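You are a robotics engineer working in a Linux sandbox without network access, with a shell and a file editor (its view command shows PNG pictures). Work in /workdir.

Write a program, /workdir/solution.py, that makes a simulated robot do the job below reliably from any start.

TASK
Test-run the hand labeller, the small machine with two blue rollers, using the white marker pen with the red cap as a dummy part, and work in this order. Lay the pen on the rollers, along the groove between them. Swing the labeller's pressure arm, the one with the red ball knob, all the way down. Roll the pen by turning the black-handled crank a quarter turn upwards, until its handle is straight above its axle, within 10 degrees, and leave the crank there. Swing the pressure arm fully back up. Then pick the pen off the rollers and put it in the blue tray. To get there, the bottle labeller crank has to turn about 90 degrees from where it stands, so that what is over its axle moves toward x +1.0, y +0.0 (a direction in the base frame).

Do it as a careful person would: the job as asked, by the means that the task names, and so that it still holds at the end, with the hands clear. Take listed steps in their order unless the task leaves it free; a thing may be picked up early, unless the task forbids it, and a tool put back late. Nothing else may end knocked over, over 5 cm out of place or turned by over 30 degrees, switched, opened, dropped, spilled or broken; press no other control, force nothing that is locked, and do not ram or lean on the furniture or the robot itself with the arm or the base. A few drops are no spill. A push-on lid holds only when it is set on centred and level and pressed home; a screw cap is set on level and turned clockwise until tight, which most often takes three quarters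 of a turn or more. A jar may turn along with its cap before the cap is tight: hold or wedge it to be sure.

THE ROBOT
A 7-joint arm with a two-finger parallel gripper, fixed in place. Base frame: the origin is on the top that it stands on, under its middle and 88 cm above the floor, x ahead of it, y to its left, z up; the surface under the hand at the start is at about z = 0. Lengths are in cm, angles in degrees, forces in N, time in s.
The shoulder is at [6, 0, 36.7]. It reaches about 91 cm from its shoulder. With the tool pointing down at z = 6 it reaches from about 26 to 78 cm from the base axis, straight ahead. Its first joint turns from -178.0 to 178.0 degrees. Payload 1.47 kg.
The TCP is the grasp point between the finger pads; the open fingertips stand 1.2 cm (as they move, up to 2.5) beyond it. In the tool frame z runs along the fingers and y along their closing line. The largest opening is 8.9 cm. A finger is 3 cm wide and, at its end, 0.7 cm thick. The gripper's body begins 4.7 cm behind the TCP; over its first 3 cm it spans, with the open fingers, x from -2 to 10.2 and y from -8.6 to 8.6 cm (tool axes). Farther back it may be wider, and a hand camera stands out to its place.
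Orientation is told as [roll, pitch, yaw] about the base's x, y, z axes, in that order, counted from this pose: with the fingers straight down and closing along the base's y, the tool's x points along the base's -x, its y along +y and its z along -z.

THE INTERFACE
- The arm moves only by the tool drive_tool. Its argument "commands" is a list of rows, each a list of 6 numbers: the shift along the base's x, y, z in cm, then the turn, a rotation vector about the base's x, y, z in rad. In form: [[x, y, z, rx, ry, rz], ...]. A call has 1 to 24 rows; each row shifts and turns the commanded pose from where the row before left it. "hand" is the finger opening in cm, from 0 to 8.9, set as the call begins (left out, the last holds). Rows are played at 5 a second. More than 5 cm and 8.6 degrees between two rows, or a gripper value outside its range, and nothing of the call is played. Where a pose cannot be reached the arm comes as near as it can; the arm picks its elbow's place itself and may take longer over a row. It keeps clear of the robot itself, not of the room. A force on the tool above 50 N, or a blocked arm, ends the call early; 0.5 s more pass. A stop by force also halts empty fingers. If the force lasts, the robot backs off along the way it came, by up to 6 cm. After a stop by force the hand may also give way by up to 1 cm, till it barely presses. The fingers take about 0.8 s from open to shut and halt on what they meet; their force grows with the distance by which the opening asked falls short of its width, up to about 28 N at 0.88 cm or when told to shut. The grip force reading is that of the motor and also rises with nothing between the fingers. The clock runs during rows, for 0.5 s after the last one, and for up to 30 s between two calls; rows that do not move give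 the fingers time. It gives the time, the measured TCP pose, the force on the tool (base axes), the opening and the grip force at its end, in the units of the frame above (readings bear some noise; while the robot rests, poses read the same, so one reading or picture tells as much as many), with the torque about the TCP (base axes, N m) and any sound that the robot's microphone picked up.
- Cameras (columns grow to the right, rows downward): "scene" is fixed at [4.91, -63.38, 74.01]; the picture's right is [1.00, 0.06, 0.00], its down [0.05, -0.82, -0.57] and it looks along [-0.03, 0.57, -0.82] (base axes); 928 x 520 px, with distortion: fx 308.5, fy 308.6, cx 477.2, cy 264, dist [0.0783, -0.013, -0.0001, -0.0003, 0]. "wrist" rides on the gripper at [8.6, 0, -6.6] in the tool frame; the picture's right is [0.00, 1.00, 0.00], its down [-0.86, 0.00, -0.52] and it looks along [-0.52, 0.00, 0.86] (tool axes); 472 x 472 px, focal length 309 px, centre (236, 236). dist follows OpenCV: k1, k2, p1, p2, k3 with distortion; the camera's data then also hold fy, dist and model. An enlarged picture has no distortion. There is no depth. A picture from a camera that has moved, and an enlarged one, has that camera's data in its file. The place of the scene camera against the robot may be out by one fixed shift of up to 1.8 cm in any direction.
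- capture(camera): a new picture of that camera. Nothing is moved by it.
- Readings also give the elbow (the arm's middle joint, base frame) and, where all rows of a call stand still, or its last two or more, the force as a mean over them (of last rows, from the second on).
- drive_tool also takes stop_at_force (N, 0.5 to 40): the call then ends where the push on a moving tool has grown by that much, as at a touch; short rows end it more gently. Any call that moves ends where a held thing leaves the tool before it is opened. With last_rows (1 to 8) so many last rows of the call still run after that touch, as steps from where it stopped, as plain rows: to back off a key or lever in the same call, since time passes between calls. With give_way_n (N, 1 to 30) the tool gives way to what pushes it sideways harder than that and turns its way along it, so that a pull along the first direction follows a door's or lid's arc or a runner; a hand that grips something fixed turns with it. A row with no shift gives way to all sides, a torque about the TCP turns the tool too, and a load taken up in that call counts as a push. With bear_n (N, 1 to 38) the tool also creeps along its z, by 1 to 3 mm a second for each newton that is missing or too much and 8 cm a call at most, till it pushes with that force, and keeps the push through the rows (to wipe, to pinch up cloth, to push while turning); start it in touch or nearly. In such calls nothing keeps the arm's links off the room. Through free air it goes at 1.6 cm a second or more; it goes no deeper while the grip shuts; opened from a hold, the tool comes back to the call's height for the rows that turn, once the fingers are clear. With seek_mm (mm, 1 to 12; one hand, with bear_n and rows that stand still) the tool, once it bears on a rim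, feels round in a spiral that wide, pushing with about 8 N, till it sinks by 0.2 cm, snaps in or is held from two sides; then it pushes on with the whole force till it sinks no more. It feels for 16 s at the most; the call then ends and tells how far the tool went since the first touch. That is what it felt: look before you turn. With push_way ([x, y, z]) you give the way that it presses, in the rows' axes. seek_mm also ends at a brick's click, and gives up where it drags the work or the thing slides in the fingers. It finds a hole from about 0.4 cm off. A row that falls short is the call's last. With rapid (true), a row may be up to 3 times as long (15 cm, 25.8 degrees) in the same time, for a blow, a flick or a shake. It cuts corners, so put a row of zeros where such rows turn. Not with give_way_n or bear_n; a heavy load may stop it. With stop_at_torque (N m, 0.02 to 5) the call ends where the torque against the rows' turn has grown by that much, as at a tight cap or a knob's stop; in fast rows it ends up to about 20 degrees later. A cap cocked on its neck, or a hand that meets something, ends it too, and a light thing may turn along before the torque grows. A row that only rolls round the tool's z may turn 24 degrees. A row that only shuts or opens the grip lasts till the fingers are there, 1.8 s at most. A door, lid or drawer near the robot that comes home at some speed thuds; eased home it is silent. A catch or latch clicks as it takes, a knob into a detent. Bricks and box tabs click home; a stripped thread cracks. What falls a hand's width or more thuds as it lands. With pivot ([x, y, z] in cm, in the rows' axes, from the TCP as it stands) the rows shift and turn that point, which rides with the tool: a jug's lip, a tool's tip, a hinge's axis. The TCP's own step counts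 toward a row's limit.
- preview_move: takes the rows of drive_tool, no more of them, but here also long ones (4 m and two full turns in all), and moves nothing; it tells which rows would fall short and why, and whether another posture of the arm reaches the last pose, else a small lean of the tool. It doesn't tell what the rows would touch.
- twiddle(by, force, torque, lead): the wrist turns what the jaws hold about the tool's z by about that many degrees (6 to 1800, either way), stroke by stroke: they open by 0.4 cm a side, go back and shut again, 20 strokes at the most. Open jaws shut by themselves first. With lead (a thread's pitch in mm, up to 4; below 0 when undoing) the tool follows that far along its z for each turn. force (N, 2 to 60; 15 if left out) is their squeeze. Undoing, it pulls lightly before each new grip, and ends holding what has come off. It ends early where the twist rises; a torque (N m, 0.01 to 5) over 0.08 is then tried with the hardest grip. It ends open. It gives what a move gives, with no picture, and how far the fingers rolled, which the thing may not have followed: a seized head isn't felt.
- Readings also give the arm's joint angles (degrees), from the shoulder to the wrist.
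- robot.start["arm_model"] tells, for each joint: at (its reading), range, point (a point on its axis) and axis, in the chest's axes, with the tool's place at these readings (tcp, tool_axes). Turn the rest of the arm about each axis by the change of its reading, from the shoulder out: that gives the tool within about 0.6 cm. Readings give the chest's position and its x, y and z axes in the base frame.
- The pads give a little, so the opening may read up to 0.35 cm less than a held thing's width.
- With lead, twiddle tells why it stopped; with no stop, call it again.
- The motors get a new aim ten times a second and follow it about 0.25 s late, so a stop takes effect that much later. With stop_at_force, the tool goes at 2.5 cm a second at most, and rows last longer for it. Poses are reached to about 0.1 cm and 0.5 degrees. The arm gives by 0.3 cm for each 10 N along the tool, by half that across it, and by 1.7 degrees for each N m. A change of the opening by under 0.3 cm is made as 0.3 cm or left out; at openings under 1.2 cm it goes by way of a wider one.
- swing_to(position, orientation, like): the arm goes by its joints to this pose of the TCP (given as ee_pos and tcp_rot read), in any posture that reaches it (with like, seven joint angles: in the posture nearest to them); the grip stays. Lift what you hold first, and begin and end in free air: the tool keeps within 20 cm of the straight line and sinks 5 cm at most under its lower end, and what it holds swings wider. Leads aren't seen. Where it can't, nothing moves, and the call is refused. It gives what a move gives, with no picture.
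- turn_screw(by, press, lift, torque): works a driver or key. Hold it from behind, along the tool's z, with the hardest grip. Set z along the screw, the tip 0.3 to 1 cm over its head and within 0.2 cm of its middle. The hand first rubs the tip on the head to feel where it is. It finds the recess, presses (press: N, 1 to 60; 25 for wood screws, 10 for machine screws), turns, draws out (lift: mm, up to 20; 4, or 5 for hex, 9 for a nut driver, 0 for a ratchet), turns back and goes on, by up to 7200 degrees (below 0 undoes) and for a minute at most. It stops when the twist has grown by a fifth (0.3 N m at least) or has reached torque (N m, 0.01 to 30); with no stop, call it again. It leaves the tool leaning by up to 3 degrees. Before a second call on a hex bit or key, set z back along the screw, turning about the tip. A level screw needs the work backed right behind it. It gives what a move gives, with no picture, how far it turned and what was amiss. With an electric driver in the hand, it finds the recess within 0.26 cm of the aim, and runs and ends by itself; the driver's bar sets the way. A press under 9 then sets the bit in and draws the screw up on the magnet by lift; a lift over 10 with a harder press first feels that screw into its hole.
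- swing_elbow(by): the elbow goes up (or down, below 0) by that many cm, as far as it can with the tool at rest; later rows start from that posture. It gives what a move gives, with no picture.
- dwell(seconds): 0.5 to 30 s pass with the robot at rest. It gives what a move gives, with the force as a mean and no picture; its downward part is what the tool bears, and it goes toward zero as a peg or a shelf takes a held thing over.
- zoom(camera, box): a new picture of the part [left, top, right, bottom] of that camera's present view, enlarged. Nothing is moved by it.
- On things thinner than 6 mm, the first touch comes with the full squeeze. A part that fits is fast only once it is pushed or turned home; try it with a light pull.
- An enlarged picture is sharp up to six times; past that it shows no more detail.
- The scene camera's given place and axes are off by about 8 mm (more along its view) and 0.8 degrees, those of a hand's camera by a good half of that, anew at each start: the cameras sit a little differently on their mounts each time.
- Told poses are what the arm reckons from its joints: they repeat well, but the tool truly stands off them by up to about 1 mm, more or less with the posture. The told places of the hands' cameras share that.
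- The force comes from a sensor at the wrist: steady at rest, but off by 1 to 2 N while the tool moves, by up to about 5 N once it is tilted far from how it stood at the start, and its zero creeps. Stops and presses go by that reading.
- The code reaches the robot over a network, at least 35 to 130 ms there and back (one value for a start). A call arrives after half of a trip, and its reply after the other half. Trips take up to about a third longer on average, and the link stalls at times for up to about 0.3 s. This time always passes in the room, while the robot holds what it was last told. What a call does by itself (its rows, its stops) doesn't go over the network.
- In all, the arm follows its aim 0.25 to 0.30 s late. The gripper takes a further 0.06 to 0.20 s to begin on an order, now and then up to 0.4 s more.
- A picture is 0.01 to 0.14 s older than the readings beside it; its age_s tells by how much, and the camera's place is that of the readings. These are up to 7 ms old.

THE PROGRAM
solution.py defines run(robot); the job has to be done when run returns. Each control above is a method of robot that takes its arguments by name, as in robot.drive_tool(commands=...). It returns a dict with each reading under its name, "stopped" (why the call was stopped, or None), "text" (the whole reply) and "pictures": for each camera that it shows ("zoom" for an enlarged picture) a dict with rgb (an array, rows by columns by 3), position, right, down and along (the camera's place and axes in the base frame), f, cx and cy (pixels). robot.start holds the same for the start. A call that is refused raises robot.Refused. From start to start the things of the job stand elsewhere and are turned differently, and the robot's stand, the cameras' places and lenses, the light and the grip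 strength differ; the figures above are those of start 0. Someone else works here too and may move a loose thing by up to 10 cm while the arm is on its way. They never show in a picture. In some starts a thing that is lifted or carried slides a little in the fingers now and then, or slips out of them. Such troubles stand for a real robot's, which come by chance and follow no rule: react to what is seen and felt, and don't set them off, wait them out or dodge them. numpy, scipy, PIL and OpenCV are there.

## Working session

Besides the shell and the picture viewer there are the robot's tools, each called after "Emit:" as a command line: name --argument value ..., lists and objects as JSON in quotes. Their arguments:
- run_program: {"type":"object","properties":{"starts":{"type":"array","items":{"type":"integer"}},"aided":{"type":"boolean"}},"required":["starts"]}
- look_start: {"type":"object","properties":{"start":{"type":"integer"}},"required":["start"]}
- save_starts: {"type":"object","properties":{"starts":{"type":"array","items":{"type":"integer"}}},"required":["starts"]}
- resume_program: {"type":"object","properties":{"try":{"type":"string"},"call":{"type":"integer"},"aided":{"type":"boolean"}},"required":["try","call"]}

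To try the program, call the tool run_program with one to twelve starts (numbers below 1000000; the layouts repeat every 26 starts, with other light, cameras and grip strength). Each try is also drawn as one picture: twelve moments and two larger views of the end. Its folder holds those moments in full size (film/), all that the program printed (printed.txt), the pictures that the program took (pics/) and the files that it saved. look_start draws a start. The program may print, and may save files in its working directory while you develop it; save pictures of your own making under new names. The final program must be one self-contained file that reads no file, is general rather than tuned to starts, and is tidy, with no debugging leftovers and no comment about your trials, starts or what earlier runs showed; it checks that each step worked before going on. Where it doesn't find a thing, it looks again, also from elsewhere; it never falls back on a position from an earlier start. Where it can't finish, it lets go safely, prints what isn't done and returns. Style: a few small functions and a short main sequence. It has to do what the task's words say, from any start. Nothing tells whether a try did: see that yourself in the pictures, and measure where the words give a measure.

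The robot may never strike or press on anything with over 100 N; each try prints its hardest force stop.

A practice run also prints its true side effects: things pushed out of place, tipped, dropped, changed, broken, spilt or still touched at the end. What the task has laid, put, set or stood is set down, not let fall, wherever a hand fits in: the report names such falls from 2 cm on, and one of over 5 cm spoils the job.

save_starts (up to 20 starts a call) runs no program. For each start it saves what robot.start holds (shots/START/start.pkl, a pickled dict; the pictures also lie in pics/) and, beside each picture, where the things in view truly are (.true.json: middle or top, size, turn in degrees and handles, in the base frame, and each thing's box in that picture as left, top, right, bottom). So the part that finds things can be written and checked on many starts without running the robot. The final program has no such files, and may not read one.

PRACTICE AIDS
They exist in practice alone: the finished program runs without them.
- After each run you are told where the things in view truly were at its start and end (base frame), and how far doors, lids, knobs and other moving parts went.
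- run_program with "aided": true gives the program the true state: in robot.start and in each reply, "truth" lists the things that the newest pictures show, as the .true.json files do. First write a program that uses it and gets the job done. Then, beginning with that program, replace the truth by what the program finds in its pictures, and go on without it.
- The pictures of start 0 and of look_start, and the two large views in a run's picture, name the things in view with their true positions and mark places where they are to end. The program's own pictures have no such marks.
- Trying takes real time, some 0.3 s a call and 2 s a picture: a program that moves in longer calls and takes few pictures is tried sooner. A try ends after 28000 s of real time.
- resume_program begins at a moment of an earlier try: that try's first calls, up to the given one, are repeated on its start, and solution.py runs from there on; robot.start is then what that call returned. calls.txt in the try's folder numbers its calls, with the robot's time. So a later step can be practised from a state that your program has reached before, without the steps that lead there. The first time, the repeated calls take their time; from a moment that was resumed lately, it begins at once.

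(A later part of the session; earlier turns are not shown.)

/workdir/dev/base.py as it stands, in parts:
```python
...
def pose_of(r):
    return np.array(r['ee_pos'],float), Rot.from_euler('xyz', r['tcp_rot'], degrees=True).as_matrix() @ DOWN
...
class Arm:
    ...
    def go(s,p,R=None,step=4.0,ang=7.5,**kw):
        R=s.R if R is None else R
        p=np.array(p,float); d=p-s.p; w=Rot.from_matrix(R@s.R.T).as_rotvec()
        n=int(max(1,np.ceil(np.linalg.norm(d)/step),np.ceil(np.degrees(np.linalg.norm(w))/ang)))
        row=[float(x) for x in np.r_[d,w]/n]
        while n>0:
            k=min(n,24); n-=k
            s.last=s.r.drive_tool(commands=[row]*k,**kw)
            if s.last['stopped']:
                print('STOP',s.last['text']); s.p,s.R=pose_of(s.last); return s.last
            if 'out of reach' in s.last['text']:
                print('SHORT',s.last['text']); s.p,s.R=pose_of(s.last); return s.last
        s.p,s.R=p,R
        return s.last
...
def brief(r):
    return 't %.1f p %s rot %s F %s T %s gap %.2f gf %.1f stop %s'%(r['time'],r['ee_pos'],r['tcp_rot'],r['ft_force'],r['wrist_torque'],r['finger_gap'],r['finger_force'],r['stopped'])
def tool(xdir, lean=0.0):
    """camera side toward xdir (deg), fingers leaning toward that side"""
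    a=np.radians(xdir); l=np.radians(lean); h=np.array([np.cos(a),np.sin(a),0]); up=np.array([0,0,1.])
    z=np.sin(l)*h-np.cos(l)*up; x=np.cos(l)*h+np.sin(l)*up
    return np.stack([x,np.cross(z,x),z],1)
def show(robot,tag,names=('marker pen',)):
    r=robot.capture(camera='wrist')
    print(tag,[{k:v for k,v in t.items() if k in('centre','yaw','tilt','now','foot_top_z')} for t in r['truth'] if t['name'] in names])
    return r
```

View /workdir/pics/m0.png

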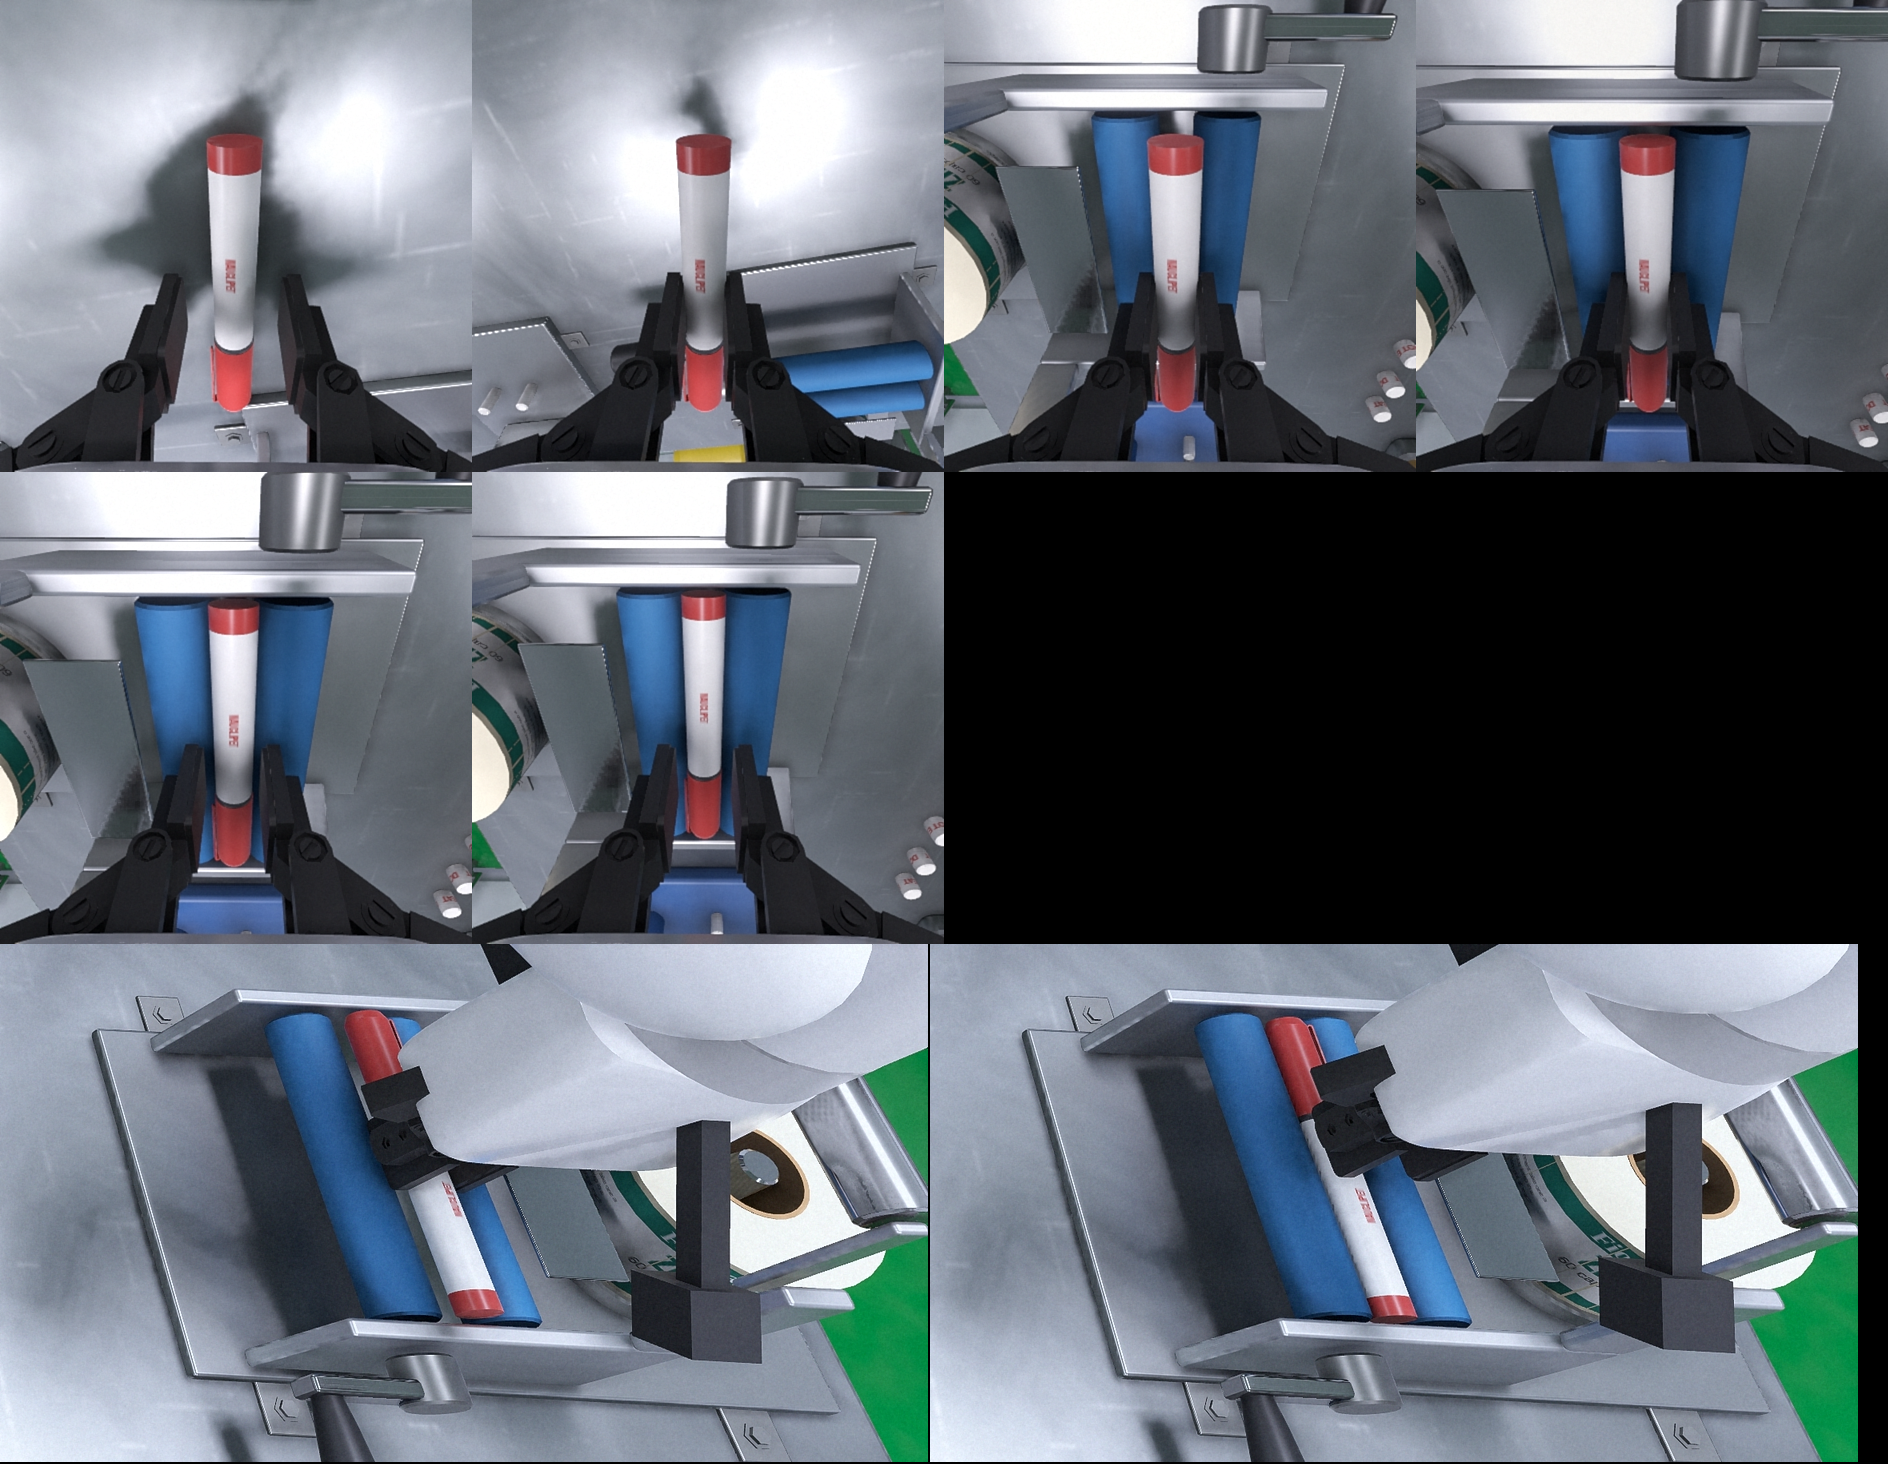

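```bash
cd /workdir; sed -i "s/print('STOP',s.last\['text'\]); //" dev/base.py; sed -i "s/r\['stopped'\])$/(r['stopped'] or '')[:30])/" dev/base.py; cat dev/base.py > solution.py; cat >> solution.py <<'E'
def run(robot):
    r=robot.dwell(seconds=0.5); robot.start.update(r)
    a=Arm(robot); R=tool(-90)
    a.go([57.05,-40,10.4],R,hand=2.0)
    print(brief(a.go([57.05,-40,8.8],R,step=.1,stop_at_force=8)))
    show(robot,'touch')
    print(brief(robot.drive_tool(commands=[[0]*6],hand=0)))
    show(robot,'shut')
    robot.zoom(camera='scene',box=[660,320,820,430])
    print(brief(a.go(a.p+[0,0,1],R,step=.25)))
    show(robot,'up1')
    print(brief(a.go(a.p+[0,0,1.5],R,step=.5)))
    show(robot,'up2')
    print(brief(a.go([45,-40,13],R,step=3)))
    show(robot,'out')
    print(brief(robot.dwell(seconds=10)))
    show(robot,'wait')
E
```

```text
(no output)
```

Emit:
resume_program --try "006_start0" --call 18 --aided true

```text
start 0: the program ran to its end; ended at 44 s after 15 calls; force stops 0; side effects: none; picture: runs/007_start0/film.png
truly, at the start (base frame, cm): marker pen middle [40.2, -47.2, 0.9], turned -12.0 degrees; bottle labeller rollers top [57.0, -40.0, 6.7], turned -90.0 degrees; bottle labeller pressure arm middle [64.2, -40.0, 20.6], turned to -0.0 degrees (shut 0.0, open 85.0); bottle labeller crank middle [54.0, -43.8, 6.0], turned to 90.0 degrees (shut 0.0, open 360.0); catch tray middle [6.2, -68.1, 2.5], turned 158.0 degrees; bottle cap middle [28.0, -30.0, 9.3], turned -61.0 degrees; bottle cap middle [20.0, -21.0, 9.3], turned 155.0 degrees; pill bottle middle [20.0, -39.0, 4.9], turned -40.0 degrees; vial crimper lever middle [52.8, -17.4, 30.0], turned to -0.0 degrees (shut 0.0, open 70.0); pill bottle middle [28.0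, -30.0, 4.9], turned -61.0 degrees
truly, at the end (base frame, cm): marker pen middle [57.1, -40.1, 6.8], turned 90.0 degrees; bottle labeller rollers top [57.0, -40.0, 6.7], turned -90.0 degrees; bottle labeller pressure arm middle [64.2, -40.0, 20.6], turned to -0.0 degrees (shut 0.0, open 85.0); bottle labeller crank middle [54.0, -43.8, 6.0], turned to 89.9 degrees (shut 0.0, open 360.0); catch tray middle [6.2, -68.1, 2.5], turned 158.0 degrees; bottle labeller idle roller middle [59.1, -40.0, 6.0], turned to -6.1 degrees (shut 0.0, open 360.0); bottle cap middle [28.0, -30.0, 9.3], turned -61.0 degrees; desiccant canister middle [36.0, -25.4, 1.0], turned 16.0 degrees; pill bottle middle [28.0, -30.0, 4.9], turned -61.0 degrees; desiccant canister middle [36.1, -20.9, 1.0], turned -162.0 degrees; pill bottle middle [20.0, -39.0, 4.9], turned -40.0 degrees; label roll middle [71.5, -40.0, 5.0], turned 144.0 degrees; desiccant canister middle [35.8, -16.5, 1.0], turned -107.0 degrees; vial crimper lever middle [52.8, -17.4, 30.0], turned to -0.0 degrees (shut 0.0, open 70.0); bottle cap middle [20.0, -21.0, 9.3], turned 155.0 degrees; pill bottle middle [20.0, -21.0, 4.9], turned 155.0 degrees
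truly, parts that move: bottle labeller pressure arm turns from 0 (shut) to 85 (open) degrees: -0 at the start, -0 to -0 on the way, -0 at the end; bottle labeller crank turns from 0 (shut) to 360 (open) degrees: 90 at the start, 89.9 to 90 on the way, 89.9 at the end; vial crimper lever turns from 0 (shut) to 70 (open) degrees: -0 at the start, -0 to -0 on the way, -0 at the end; bottle labeller idle roller turns from 0 (shut) to 360 (open) degrees: 0 at the start, -7.7 to 0.1 on the way, -6.1 at the end; syrup filler stroke dial turns from 0 (shut) to 180 (open) degrees: 90 at the start, 90 to 90 on the way, 90 at the end; vial crimper ram slides from 0 (shut) to 45 (open) mm: -0 at the start, -0 to -0 on the way, -0 at the end
t 26.9 p [57.16, -39.96, 9.67] rot [-0.3, 0.0, 90.1] F [-1.2, 0.9, 2.5] T [0.01, -0.04, 0.01] gap 1.97 gf 0.0 stop stopped in row 15: the force o
touch [{'centre': [57.1, -40.1, 6.8], 'yaw': 90.0, 'tilt': 7, 'foot_top_z': [5.7, 8.0]}]
t 28.0 p [57.09, -40.14, 9.95] rot [0.1, 0.1, 90.1] F [-2.4, 0.0, 6.9] T [0.08, 0.01, 0.05] gap 0.00 gf 23.0 stop 
shut [{'centre': [57.1, -40.1, 6.8], 'yaw': 90.0, 'tilt': 3, 'foot_top_z': [5.7, 7.8]}]
t 29.6 p [57.12, -39.89, 10.55] rot [0.2, 0.0, 90.1] F [0.3, 0.0, -0.2] T [0.01, 0.03, 0.0] gap 0.00 gf 22.6 stop 
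up1 [{'centre': [57.1, -40.1, 6.8], 'yaw': 90.0, 'tilt': 8, 'foot_top_z': [5.7, 8.0]}]
t 31.0 p [57.07, -39.95, 12.04] rot [0.2, 0.0, 90.1] F [-0.1, 0.1, 0.3] T [-0.01, -0.03, 0.0] gap 0.00 gf 22.5 stop 
up2 [{'centre': [57.1, -40.1, 6.8], 'yaw': 90.0, 'tilt': 8, 'foot_top_z': [5.7, 8.0]}]
t 32.9 p [44.92, -40.01, 12.9] rot [0.1, 0.0, 90.1] F [0.0, 0.0, -0.2] T [0.01, 0.0, -0.01] gap 0.00 gf 22.6 stop 
out [{'centre': [57.1, -40.1, 6.8], 'yaw': 90.0, 'tilt': 8, 'foot_top_z': [5.7, 8.0]}]
t 43.6 p [44.95, -39.99, 12.91] rot [0.2, 0.0, 90.1] F [0.0, 0.0, 0.0] T [0.01, 0.0, 0.0] gap 0.00 gf 22.8 stop 
wait [{'centre': [57.1, -40.1, 6.8], 'yaw': 90.0, 'tilt': 8, 'foot_top_z': [5.7, 8.0]}]
```

```bash
cd /workdir; cat >> dev/base.py <<'E'
def path(a,pts,**kw):
    rows=[]; p=a.p
    for q in pts: rows.append([float(x) for x in np.array(q)-p]+[0,0,0]); p=np.array(q)
    a.last=a.r.drive_tool(commands=rows,**kw)
    if a.last['stopped']: a.p=pose_of(a.last)[0]
    else: a.p=p
    return a.last
def knob(d):
    t=np.radians(d); return np.array([64.2+3.7*np.cos(t)-11*np.sin(t),-40,13.4+3.7*np.sin(t)+11*np.cos(t)])
def crank(d,v=-14.5):
    t=np.radians(d); return np.array([54.9-4.5*np.cos(t),-40+v,6+4.5*np.sin(t)])
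ALL=('marker pen','bottle labeller pressure arm','bottle labeller crank')
E
cat dev/base.py > solution.py; cat >> solution.py <<'E'
def run(robot):
    r=robot.dwell(seconds=0.5); robot.start.update(r)
    a=Arm(robot); R=tool(-90)
    a.go([48,-40,13],R); a.go([48,-40,30],R)
    R=tool(0,35); z=R[:,2]
    print(brief(a.go(knob(0)-8*z,R,hand=6)))
    show(robot,'preknob',ALL)
    print(brief(a.go(knob(0)-.4*z,R,step=1.5)))
    print(brief(robot.drive_tool(commands=[[0]*6],hand=0)))
    show(robot,'knob',ALL)
    for d in range(0,80,20):
        print(d+20,brief(path(a,[knob(d+k)-.4*z for k in(4,8,12,16,20)])))
    print(brief(path(a,[knob(d)-.4*z for d in range(81,93)],stop_at_force=10)))
    show(robot,'down',ALL)
    print(brief(robot.drive_tool(commands=[[0]*6],hand=6)))
    print(brief(a.go(a.p-8*z,R)))
    show(robot,'off',ALL)
    # crank
    h=np.array([0,-1.,0]); z=np.array([.64,0,-.77]); R=np.stack([h,np.cross(z,h),z],1)
    print(brief(a.go(crank(0)-16*z,R,hand=4.5)))
    show(robot,'precrank',ALL)
    print(brief(a.go(crank(0)-1.0*z,R,step=2)))
    r=robot.drive_tool(commands=[[0]*6],hand=0); print(brief(r))
    print(brief(robot.drive_tool(commands=[[0]*6]*2,hand=r['finger_gap']+.35)))
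    for d in range(0,90,30):
        print(d+30,brief(path(a,[crank(d+k)-1.0*z for k in(6,12,18,24,30)])))
        show(robot,'crank',ALL)
    print(brief(robot.drive_tool(commands=[[0]*6],hand=4.5)))
    print(brief(a.go(a.p-10*z,R)))
    show(robot,'crankoff',ALL)
    R=tool(0,35); z=R[:,2]
    print(brief(a.go(knob(85)-8*z,R,hand=6)))
    print(brief(a.go(knob(85)-.4*z,R,step=1.5)))
    print(brief(robot.drive_tool(commands=[[0]*6],hand=0)))
    for d in range(85,5,-20):
        print(d-20,brief(path(a,[knob(d-k)-.4*z for k in(4,8,12,16,20)])))
    print(brief(path(a,[knob(d)-.4*z for d in range(4,-8,-1)],stop_at_force=10)))
    print(brief(robot.drive_tool(commands=[[0]*6],hand=6)))
    print(brief(a.go(a.p-8*z,R)))
    show(robot,'up',ALL)
    a.go([48,-40,30],tool(-90),hand=2.4); a.go([48,-40,13]); a.go([57,-40,12])
    show(robot,'end',ALL)
E
```

```text
(no output)
```

Emit:
resume_program --try "006_start0" --call 18 --aided true

```text
start 0: the program ran to its end; ended at 86 s after 46 calls; force stops 0; side effects: none; picture: runs/008_start0/film.png
truly, at the start (base frame, cm): marker pen middle [40.2, -47.2, 0.9], turned -12.0 degrees; bottle labeller rollers top [57.0, -40.0, 6.7], turned -90.0 degrees; bottle labeller pressure arm middle [64.2, -40.0, 20.6], turned to -0.0 degrees (shut 0.0, open 85.0); bottle labeller crank middle [54.0, -43.8, 6.0], turned to 90.0 degrees (shut 0.0, open 360.0); catch tray middle [6.2, -68.1, 2.5], turned 158.0 degrees; bottle cap middle [28.0, -30.0, 9.3], turned -61.0 degrees; bottle cap middle [20.0, -21.0, 9.3], turned 155.0 degrees; pill bottle middle [20.0, -39.0, 4.9], turned -40.0 degrees; vial crimper lever middle [52.8, -17.4, 30.0], turned to -0.0 degrees (shut 0.0, open 70.0); pill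 bottle middle [28.0, -30.0, 4.9], turned -61.0 degrees
truly, at the end (base frame, cm): marker pen middle [56.9, -40.1, 6.9], turned 90.0 degrees; bottle labeller rollers top [57.0, -40.0, 6.7], turned -90.0 degrees; bottle labeller pressure arm middle [64.2, -40.0, 20.6], turned to -0.0 degrees (shut 0.0, open 85.0); bottle labeller crank middle [54.9, -43.8, 6.9], turned to 178.1 degrees (shut 0.0, open 360.0); catch tray middle [6.2, -68.1, 2.5], turned 158.0 degrees; bottle labeller idle roller middle [59.1, -40.0, 6.0], turned to -72.8 degrees (shut 0.0, open 360.0); label roll middle [71.5, -40.0, 5.0], turned 144.0 degrees; desiccant canister middle [36.0, -25.4, 1.0], turned 16.0 degrees; vial crimper ram middle [54.5, -11.0, 16.6], slid to -0.0 (shut 0.0, open 4.5); syrup filler stroke dial middle [70.5, -66.9, 9.0], turned to 90.0 degrees (shut 0.0, open 180.0); desiccant canister middle [36.1, -20.9, 1.0], turned -162.0 degrees; bottle cap middle [28.0, -30.0, 9.3], turned -61.0 degrees; pill bottle middle [28.0, -30.0, 4.9], turned -61.0 degrees; desiccant canister middle [35.8, -16.5, 1.0], turned -107.0 degrees; pill bottle middle [20.0, -39.0, 4.9], turned -40.0 degrees; bottle cap middle [20.0, -21.0, 9.3], turned 155.0 degrees
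truly, parts that move: bottle labeller pressure arm turns from 0 (shut) to 85 (open) degrees: -0 at the start, -0 to 83.6 on the way, -0 at the end; bottle labeller crank turns from 0 (shut) to 360 (open) degrees: 90 at the start, 89.9 to 178.1 on the way, 178.1 at the end; vial crimper lever turns from 0 (shut) to 70 (open) degrees: -0 at the start, -0 to -0 on the way, -0 at the end; bottle labeller idle roller turns from 0 (shut) to 360 (open) degrees: -7.4 at the start, -73.1 to -7.4 on the way, -72.8 at the end; vial crimper ram slides from 0 (shut) to 45 (open) mm: -0 at the start, -0 to -0 on the way, -0 at the end; syrup filler stroke dial turns from 0 (shut) to 180 (open) degrees: 90 at the start, 90 to 90 on the way, 90 at the end
0, -0.02] gap 2.65 gf 1.4 stop 
crank [{'centre': [57.0, -40.1, 7.0], 'yaw': 90.0, 'tilt': 64, 'foot_top_z': [5.6, 8.4]}, {'centre': [57.0, -40.0, 14.2], 'now': 83.6}, {'centre': [54.4, -43.8, 6.8], 'now': 148.7}]
90 t 57.7 p [54.29, -54.6, 11.25] rot [-39.5, 0.2, 89.9] F [-3.1, -0.4, -0.9] T [-0.02, 0.03, 0.01] gap 2.65 gf 1.6 stop 
crank [{'centre': [56.9, -40.1, 6.9], 'yaw': 90.0, 'tilt': 99, 'foot_top_z': [5.7, 8.2]}, {'centre': [57.0, -40.0, 14.2], 'now': 83.6}, {'centre': [54.9, -43.8, 6.9], 'now': 177.5}]
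t 59.1 p [54.47, -54.57, 11.25] rot [-40.0, 0.1, 89.9] F [0.1, 0.4, 0.5] T [-0.04, 0.06, -0.03] gap 4.45 gf 0.1 stop 
t 60.5 p [48.07, -54.51, 18.96] rot [-40.0, 0.2, 89.9] F [-0.2, 0.1, 0.5] T [0.0, 0.03, 0.0] gap 4.45 gf 0.0 stop 
crankoff [{'centre': [56.9, -40.1, 6.9], 'yaw': 90.0, 'tilt': 99, 'foot_top_z': [5.7, 8.2]}, {'centre': [57.0, -40.0, 14.2], 'now': 83.6}, {'centre': [54.9, -43.8, 6.9], 'now': 178.1}]
t 63.8 p [49.24, -39.95, 24.53] rot [0.1, 34.9, -179.9] F [0.3, -0.3, 0.4] T [0.07, 0.06, 0.02] gap 5.95 gf 0.1 stop 
t 65.6 p [53.63, -39.98, 18.34] rot [-0.1, 34.9, 179.9] F [0.3, 0.3, 0.4] T [-0.02, 0.05, -0.01] gap 5.95 gf 0.0 stop 
t 67.3 p [53.6, -40.0, 18.33] rot [-0.1, 34.9, 179.9] F [-0.4, 0.0, 0.3] T [-0.02, 0.05, 0.21] gap 2.52 gf 28.0 stop 
65 t 68.9 p [54.89, -40.0, 20.46] rot [-1.0, 33.7, 179.1] F [-13.6, 2.3, -11.8] T [-0.03, 0.06, -0.03] gap 2.52 gf 27.7 stop 
45 t 70.5 p [58.27, -40.01, 23.48] rot [-0.6, 34.0, 179.5] F [-18.5, 4.9, -3.0] T [0.05, 0.08, 0.05] gap 2.52 gf 27.9 stop 
25 t 72.2 p [62.24, -40.03, 24.96] rot [-0.4, 34.2, 179.7] F [-17.4, 4.8, 1.6] T [0.05, 0.19, 0.03] gap 2.52 gf 28.2 stop 
5 t 73.8 p [66.39, -39.99, 25.05] rot [-0.2, 34.5, 179.7] F [-17.0, 5.2, 4.6] T [0.0, 0.1, -0.03] gap 2.52 gf 28.2 stop 
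t 76.8 p [68.62, -40.0, 24.45] rot [-0.1, 34.5, 179.8] F [-20.3, 7.0, 7.5] T [0.01, 0.09, -0.02] gap 2.52 gf 27.6 stop 
t 78.5 p [68.61, -40.01, 24.45] rot [-0.1, 34.6, 179.8] F [0.4, -0.1, 0.4] T [0.02, 0.06, 0.02] gap 5.95 gf 0.0 stop 
t 79.9 p [64.63, -39.97, 30.7] rot [-0.1, 35.1, 179.8] F [0.4, 0.2, 0.5] T [-0.02, 0.09, -0.01] gap 5.95 gf 0.0 stop 
up [{'centre': [56.9, -40.1, 6.9], 'yaw': 90.0, 'tilt': 99, 'foot_top_z': [5.7, 8.2]}, {'centre': [64.2, -40.0, 20.6], 'now': -0.0}, {'centre': [54.9, -43.8, 6.9], 'now': 178.1}]
end [{'centre': [56.9, -40.1, 6.9], 'yaw': 90.0, 'tilt': 99, 'foot_top_z': [5.7, 8.2]}, {'centre': [64.2, -40.0, 20.6], 'now': -0.0}, {'centre': [54.9, -43.8, 6.9], 'now': 178.1}]
```

```bash
cd /workdir; head -24 runs/008_start0/printed.txt | cut -c1-230; tail -4 runs/008_start0/calls.txt; cat > dev/mos.py <<'E'
import sys,glob
from PIL import Image
run=sys.argv[1]; kind=sys.argv[2] if len(sys.argv)>2 else 'wrist'
fs=sorted(glob.glob(f'/workdir/runs/{run}*/pics/*{kind}.png'))
if len(sys.argv)>3: fs=eval('fs['+sys.argv[3]+']')
sz=int(sys.argv[4]) if len(sys.argv)>4 else 360
n=min(len(fs),max(1,1500//sz)); ims=[Image.open(f) for f in fs]
h=int(sz*ims[0].height/ims[0].width)
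W=Image.new('RGB',(sz*n,h*((len(fs)+n-1)//n)))
for i,im in enumerate(ims): W.paste(im.resize((sz,h),Image.LANCZOS),((i%n)*sz,(i//n)*h))
W.save('/workdir/pics/m0.png'); print([f.split('/')[-1][:3] for f in fs])
E
python3 dev/mos.py 008 wrist :
```

```text
t 28.2 p [63.43, -40.03, 30.92] rot [0.0, 34.9, -179.9] F [0.0, 0.2, 1.1] T [-0.02, 0.08, -0.02] gap 5.95 gf 0.0 stop 
preknob [{'centre': [57.1, -40.1, 6.8], 'yaw': 90.0, 'tilt': 9, 'foot_top_z': [5.7, 8.0]}, {'centre': [64.2, -40.0, 20.6], 'now': -0.0}, {'centre': [54.0, -43.8, 6.0], 'now': 90.0}]
t 30.2 p [67.83, -39.98, 24.67] rot [-0.1, 34.9, 179.9] F [0.0, 0.4, 0.1] T [-0.04, -0.01, -0.02] gap 5.95 gf 0.1 stop 
t 31.4 p [67.79, -40.01, 24.72] rot [-0.1, 34.9, 179.9] F [-0.3, -1.0, 0.5] T [-0.07, 0.01, 0.16] gap 2.55 gf 28.0 stop 
knob [{'centre': [57.1, -40.1, 6.8], 'yaw': 90.0, 'tilt': 9, 'foot_top_z': [5.7, 8.0]}, {'centre': [64.2, -40.0, 20.6], 'now': 0.0}, {'centre': [54.0, -43.8, 6.0], 'now': 90.0}]
20 t 33.2 p [64.37, -40.0, 25.32] rot [0.1, 35.5, -179.8] F [17.7, -6.9, -3.6] T [-0.06, 0.0, 0.01] gap 2.55 gf 28.1 stop 
40 t 34.8 p [60.59, -40.02, 24.86] rot [0.3, 35.8, -179.7] F [17.4, -6.3, 0.5] T [-0.05, -0.09, 0.01] gap 2.55 gf 27.8 stop 
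60 t 36.4 p [57.32, -40.0, 23.35] rot [0.6, 36.1, -179.4] F [15.5, -5.4, 7.1] T [-0.02, -0.1, 0.0] gap 2.55 gf 28.0 stop 
80 t 38.0 p [54.51, -40.0, 20.67] rot [0.9, 36.1, -179.2] F [4.5, 0.8, 18.5] T [-0.04, 0.02, -0.02] gap 2.55 gf 27.9 stop 
t 41.4 p [53.25, -39.98, 18.35] rot [0.6, 35.2, -179.5] F [-3.4, 0.3, 2.5] T [0.14, 0.15, 0.09] gap 2.55 gf 28.3 stop stopped in row 12: the force o
down [{'centre': [57.1, -40.1, 6.8], 'yaw': 90.0, 'tilt': 9, 'foot_top_z': [5.7, 8.0]}, {'centre': [57.0, -40.0, 14.2], 'now': 83.6}, {'centre': [54.0, -43.8, 6.0], 'now': 90.0}]
t 42.7 p [53.39, -39.95, 18.33] rot [-0.1, 35.2, -179.8] F [0.4, 0.3, 0.3] T [-0.05, 0.07, -0.01] gap 5.95 gf 0.0 stop 
t 43.9 p [48.8, -39.93, 24.89] rot [0.0, 35.2, -179.8] F [-0.1, 0.2, 0.2] T [-0.03, 0.0, 0.0] gap 5.95 gf 0.1 stop 
off [{'centre': [57.1, -40.1, 6.8], 'yaw': 90.0, 'tilt': 9, 'foot_top_z': [5.7, 8.0]}, {'centre': [57.0, -40.0, 14.2], 'now': 83.6}, {'centre': [54.0, -43.8, 6.0], 'now': 90.0}]
t 47.3 p [40.41, -54.54, 18.33] rot [-39.8, 0.0, 89.9] F [0.7, 0.0, 0.8] T [0.0, 0.12, 0.0] gap 4.45 gf 0.1 stop 
precrank [{'centre': [57.1, -40.1, 6.8], 'yaw': 90.0, 'tilt': 9, 'foot_top_z': [5.7, 8.0]}, {'centre': [57.0, -40.0, 14.2], 'now': 83.6}, {'centre': [54.0, -43.8, 6.0], 'now': 90.0}]
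t 49.6 p [49.93, -54.57, 6.82] rot [-39.7, 0.1, 89.9] F [0.6, 0.3, 0.3] T [-0.04, 0.08, -0.02] gap 4.45 gf 0.1 stop 
t 51.1 p [49.8, -54.48, 6.67] rot [-39.5, 0.0, 89.8] F [-2.3, 0.5, 0.8] T [-0.01, 0.14, -0.02] gap 2.24 gf 27.8 stop 
t 52.6 p [49.93, -54.55, 6.75] rot [-39.6, 0.1, 89.9] F [-0.2, 0.3, 0.0] T [-0.02, 0.09, -0.01] gap 2.58 gf 0.4 stop 
30 t 54.2 p [50.2, -54.68, 8.94] rot [-39.3, 0.1, 89.8] F [-5.2, 1.0, -1.5] T [-0.08, 0.11, -0.03] gap 2.69 gf 2.7 stop 
crank [{'centre': [57.1, -40.1, 6.9], 'yaw': 90.0, 'tilt': 39, 'foot_top_z': [5.4, 8.3]}, {'centre': [57.0, -40.0, 14.2], 'now': 83.6}, {'centre': [54.1, -43.8, 6.4], 'now': 114.6}]
60 t 56.0 p [52.09, -54.6, 10.67] rot [-39.5, 0.2, 89.9] F [-2.9, 0.1, -1.3] T [-0.05, 0.0, -0.02] gap 2.65 gf 1.4 stop 
crank [{'centre': [57.0, -40.1, 7.0], 'yaw': 90.0, 'tilt': 64, 'foot_top_z': [5.6, 8.4]}, {'centre': [57.0, -40.0, 14.2], 'now': 83.6}, {'centre': [54.4, -43.8, 6.8], 'now': 148.7}]
90 t 57.7 p [54.29, -54.6, 11.25] rot [-39.5, 0.2, 89.9] F [-3.1, -0.4, -0.9] T [-0.02, 0.03, 0.01] gap 2.65 gf 1.6 stop 
61 83.2 s drive_tool
62 84.8 s drive_tool
63 86.1 s drive_tool
64 86.2 s capture
['029', '032', '040', '043', '046', '052', '054', '057', '060', '074', '079']
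```

View /workdir/pics/m0.png

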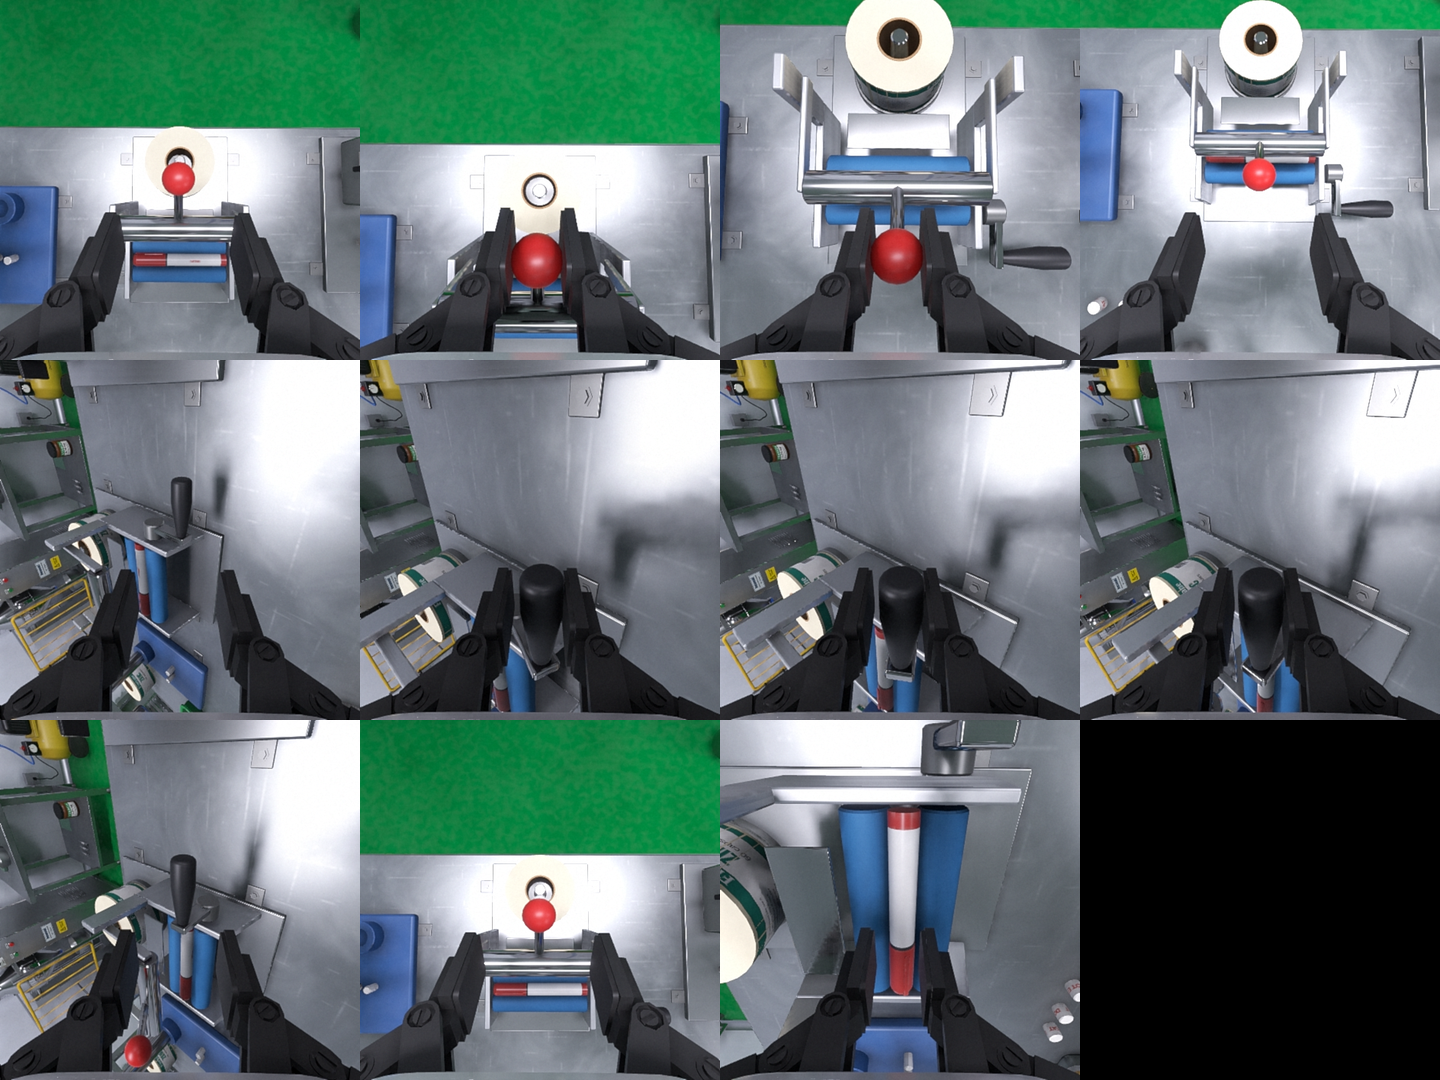

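```bash
cd /workdir; cat dev/base.py > solution.py; cat >> solution.py <<'E'
def run(robot):
    r=robot.dwell(seconds=0.5); robot.start.update(r)
    a=Arm(robot); R=tool(-90)
    for v,zc,g0,g1 in ((0,9.0,1.95,0),(0,8.7,1.95,1.4),(4.5,9.0,2.1,0),(4.5,9.5,2.1,1.4),(-4.5,9.0,1.95,0)):
        print('--',v,zc,g0,g1)
        a.go([57.0,-40+v,10.4],R,hand=g0); robot.drive_tool(commands=[[0]*6]*2)
        print(brief(a.go([57.0,-40+v,zc],R,step=.2)))
        print(brief(robot.drive_tool(commands=[[0]*6]*4,hand=g1)))
        print(brief(a.go([57.0,-40+v,9.7],R,step=.2)))
        r=a.go([57.0,-40+v,11],R,step=.3); print(brief(r))
        show(robot,'up')
        if r['finger_gap']>1.45:
            a.go([57.0,-40+v,9.8],R,step=.3)
        robot.drive_tool(commands=[[0]*6]*2,hand=2.4); a.go([57.0,-40+v,10.6],R)
E
```

```text
(no output)
```

Emit:
resume_program --try "008_start0" --call 63 --aided true

```text
start 0: the program ran to its end; ended at 146 s after 46 calls; force stops 0; side effects: none; picture: runs/009_start0/film.png
truly, at the start (base frame, cm): marker pen middle [40.2, -47.2, 0.9], turned -12.0 degrees; bottle labeller rollers top [57.0, -40.0, 6.7], turned -90.0 degrees; bottle labeller pressure arm middle [64.2, -40.0, 20.6], turned to -0.0 degrees (shut 0.0, open 85.0); bottle labeller crank middle [54.0, -43.8, 6.0], turned to 90.0 degrees (shut 0.0, open 360.0); catch tray middle [6.2, -68.1, 2.5], turned 158.0 degrees; bottle cap middle [28.0, -30.0, 9.3], turned -61.0 degrees; bottle cap middle [20.0, -21.0, 9.3], turned 155.0 degrees; pill bottle middle [20.0, -39.0, 4.9], turned -40.0 degrees; vial crimper lever middle [52.8, -17.4, 30.0], turned to -0.0 degrees (shut 0.0, open 70.0); pill bottle middle [28.0, -30.0, 4.9], turned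 -61.0 degrees
truly, at the end (base frame, cm): marker pen middle [57.0, -40.1, 6.9], turned 90.0 degrees; bottle labeller rollers top [57.0, -40.0, 6.7], turned -90.0 degrees; bottle labeller pressure arm middle [64.2, -40.0, 20.6], turned to -0.0 degrees (shut 0.0, open 85.0); bottle labeller crank middle [54.9, -43.8, 6.9], turned to 177.5 degrees (shut 0.0, open 360.0); catch tray middle [6.2, -68.1, 2.5], turned 158.0 degrees; bottle labeller idle roller middle [59.1, -40.0, 6.0], turned to -62.9 degrees (shut 0.0, open 360.0); label roll middle [71.5, -40.0, 5.0], turned 144.0 degrees; syrup filler stroke dial middle [70.5, -66.9, 9.0], turned to 90.0 degrees (shut 0.0, open 180.0); desiccant canister middle [36.0, -25.4, 1.0], turned 16.0 degrees; bottle cap middle [28.0, -30.0, 9.3], turned -61.0 degrees; desiccant canister middle [36.1, -20.9, 1.0], turned -162.0 degrees; pill bottle middle [28.0, -30.0, 4.9], turned -61.0 degrees; vial crimper ram middle [54.5, -11.0, 16.6], slid to -0.0 (shut 0.0, open 4.5); desiccant canister middle [35.8, -16.5, 1.0], turned -107.0 degrees; pill bottle middle [20.0, -39.0, 4.9], turned -40.0 degrees; bottle cap middle [20.0, -21.0, 9.3], turned 155.0 degrees
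truly, parts that move: bottle labeller pressure arm turns from 0 (shut) to 85 (open) degrees: -0 at the start, -0 to 83.6 on the way, -0 at the end; bottle labeller crank turns from 0 (shut) to 360 (open) degrees: 90 at the start, 89.9 to 178.1 on the way, 177.5 at the end; vial crimper lever turns from 0 (shut) to 70 (open) degrees: -0 at the start, -0 to -0 on the way, -0 at the end; bottle labeller idle roller turns from 0 (shut) to 360 (open) degrees: -7.4 at the start, -73.1 to -7.4 on the way, -62.9 at the end; vial crimper ram slides from 0 (shut) to 45 (open) mm: -0 at the start, -0 to -0 on the way, -0 at the end; syrup filler stroke dial turns from 0 (shut) to 180 (open) degrees: 90 at the start, 90 to 90 on the way, 90 at the end
, 0.0] gap 0.00 gf 22.2 stop 
up [{'centre': [57.0, -40.1, 6.9], 'yaw': 90.0, 'tilt': 91, 'foot_top_z': [5.7, 8.1]}]
-- 0 8.7 1.95 1.4
t 104.1 p [57.22, -39.97, 9.53] rot [-0.4, 0.2, 90.0] F [-4.1, 4.2, 12.9] T [0.13, 0.03, 0.06] gap 2.01 gf 2.3 stop 
t 106.6 p [56.95, -40.04, 9.6] rot [0.0, 0.1, 90.0] F [-1.5, 1.3, 2.9] T [-0.02, 0.03, 0.03] gap 1.36 gf 7.5 stop stopped in row 4: the held thi
t 107.9 p [56.97, -40.04, 10.22] rot [-0.1, 0.2, 90.0] F [-0.2, 0.3, -0.1] T [-0.03, -0.05, -0.01] gap 1.43 gf 0.1 stop stopped in row 4: the held thi
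t 109.1 p [57.01, -40.0, 10.99] rot [-0.1, 0.2, 90.0] F [-0.2, 0.1, 0.2] T [0.0, -0.02, 0.0] gap 1.43 gf 0.1 stop 
up [{'centre': [57.0, -40.2, 6.9], 'yaw': 90.0, 'tilt': 97, 'foot_top_z': [5.7, 8.2]}]
-- 4.5 9.0 2.1 0
t 115.7 p [57.2, -35.49, 9.62] rot [-0.2, 0.3, 90.1] F [-0.5, 0.9, 7.8] T [0.11, 0.11, 0.0] gap 2.11 gf 0.1 stop 
t 117.5 p [56.97, -35.56, 9.6] rot [-0.1, 0.3, 90.0] F [-6.6, 3.8, 11.7] T [0.1, 0.16, -0.01] gap 1.39 gf 28.0 stop 
t 119.1 p [56.97, -35.62, 10.05] rot [-0.2, 0.4, 90.0] F [-3.4, 1.1, 7.7] T [0.05, -0.01, -0.02] gap 0.37 gf 25.1 stop 
t 120.8 p [56.96, -35.53, 10.92] rot [-0.2, 0.2, 90.1] F [-0.2, 0.3, -0.3] T [-0.03, -0.04, 0.0] gap 0.37 gf 25.8 stop 
up [{'centre': [57.0, -40.2, 7.8], 'yaw': 90.0, 'tilt': 77, 'foot_top_z': [6.6, 9.1]}]
-- 4.5 9.5 2.1 1.4
t 128.8 p [57.05, -35.49, 9.71] rot [-0.3, 0.3, 90.1] F [-1.5, 1.6, 4.9] T [0.0, 0.01, 0.05] gap 2.07 gf 0.1 stop 
t 130.4 p [56.97, -35.5, 9.61] rot [0.2, 0.3, 90.1] F [-1.4, 1.0, 3.4] T [-0.02, 0.01, -0.01] gap 1.50 gf 1.4 stop 
t 131.2 p [56.96, -35.5, 9.62] rot [0.2, 0.3, 90.1] F [0.0, 0.7, 0.6] T [-0.11, 0.0, -0.01] gap 1.50 gf 1.4 stop 
t 132.9 p [56.98, -35.5, 10.97] rot [0.2, 0.3, 90.1] F [-0.5, -0.5, 0.0] T [0.08, -0.08, 0.0] gap 1.39 gf 0.0 stop 
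up [{'centre': [57.0, -40.1, 6.9], 'yaw': 90.0, 'tilt': 73, 'foot_top_z': [5.5, 8.3]}]
-- -4.5 9.0 1.95 0
t 139.7 p [57.22, -44.53, 9.52] rot [-0.6, 0.1, 90.1] F [-1.1, 2.6, 7.8] T [0.08, -0.15, 0.03] gap 2.04 gf 0.3 stop 
t 141.6 p [57.05, -44.81, 9.82] rot [-0.3, 0.3, 90.1] F [-3.7, 0.5, 12.3] T [0.19, 0.09, 0.03] gap 0.00 gf 23.1 stop 
t 143.0 p [57.05, -44.73, 9.85] rot [-0.2, 0.4, 90.1] F [-0.1, -1.1, 3.7] T [-0.05, 0.0, 0.0] gap 0.00 gf 22.1 stop 
t 144.0 p [57.0, -44.47, 10.31] rot [-0.1, 0.2, 90.1] F [-0.7, 0.6, -0.3] T [-0.1, -0.11, -0.01] gap 0.00 gf 20.2 stop stopped in row 3: the held thi
up [{'centre': [57.0, -40.1, 6.9], 'yaw': 90.0, 'tilt': 72, 'foot_top_z': [5.5, 8.3]}]
```

```bash
cd /workdir; cat dev/base.py > solution.py; cat >> solution.py <<'E'
def short(r): return 'p %s F %s gap %.2f gf %.0f %s'%(r['ee_pos'],r['ft_force'],r['finger_gap'],r['finger_force'],(r['stopped'] or '')[17:40])
def run(robot):
    r=robot.dwell(seconds=0.5); robot.start.update(r)
    a=Arm(robot); R=tool(-90)
    a.go([57,-32,12.5],R); robot.zoom(camera='wrist',box=[176,100,296,220]); robot.zoom(camera='scene',box=[660,320,800,400])
    for v,zc,g0 in ((4.3,10.0,1.3),(4.3,9.75,1.3),(4.3,9.5,1.3),(3.6,9.75,1.3)):
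        print('--',v,zc,g0)
        a.go([56.95,-40+v,10.6],R,hand=g0); robot.drive_tool(commands=[[0]*6]*2)
        print(short(a.go([56.95,-40+v,zc],R,step=.15)))
        print(short(robot.drive_tool(commands=[[0]*6]*4,hand=0)))
        r=a.go([56.95,-40+v,11.5],R,step=.3); print(short(r))
        show(robot,'up'); robot.zoom(camera='scene',box=[660,320,800,400])
        r=robot.dwell(seconds=15); print(short(r)); show(robot,'later')
        if r['finger_gap']>.2:
            a.go([56.95,-40+v,10.15],R,step=.3)
        robot.drive_tool(commands=[[0]*6]*2,hand=1.3); a.go([57.0,-40+v,10.6],R)
        show(robot,'back')
E
```

```text
(no output)
```

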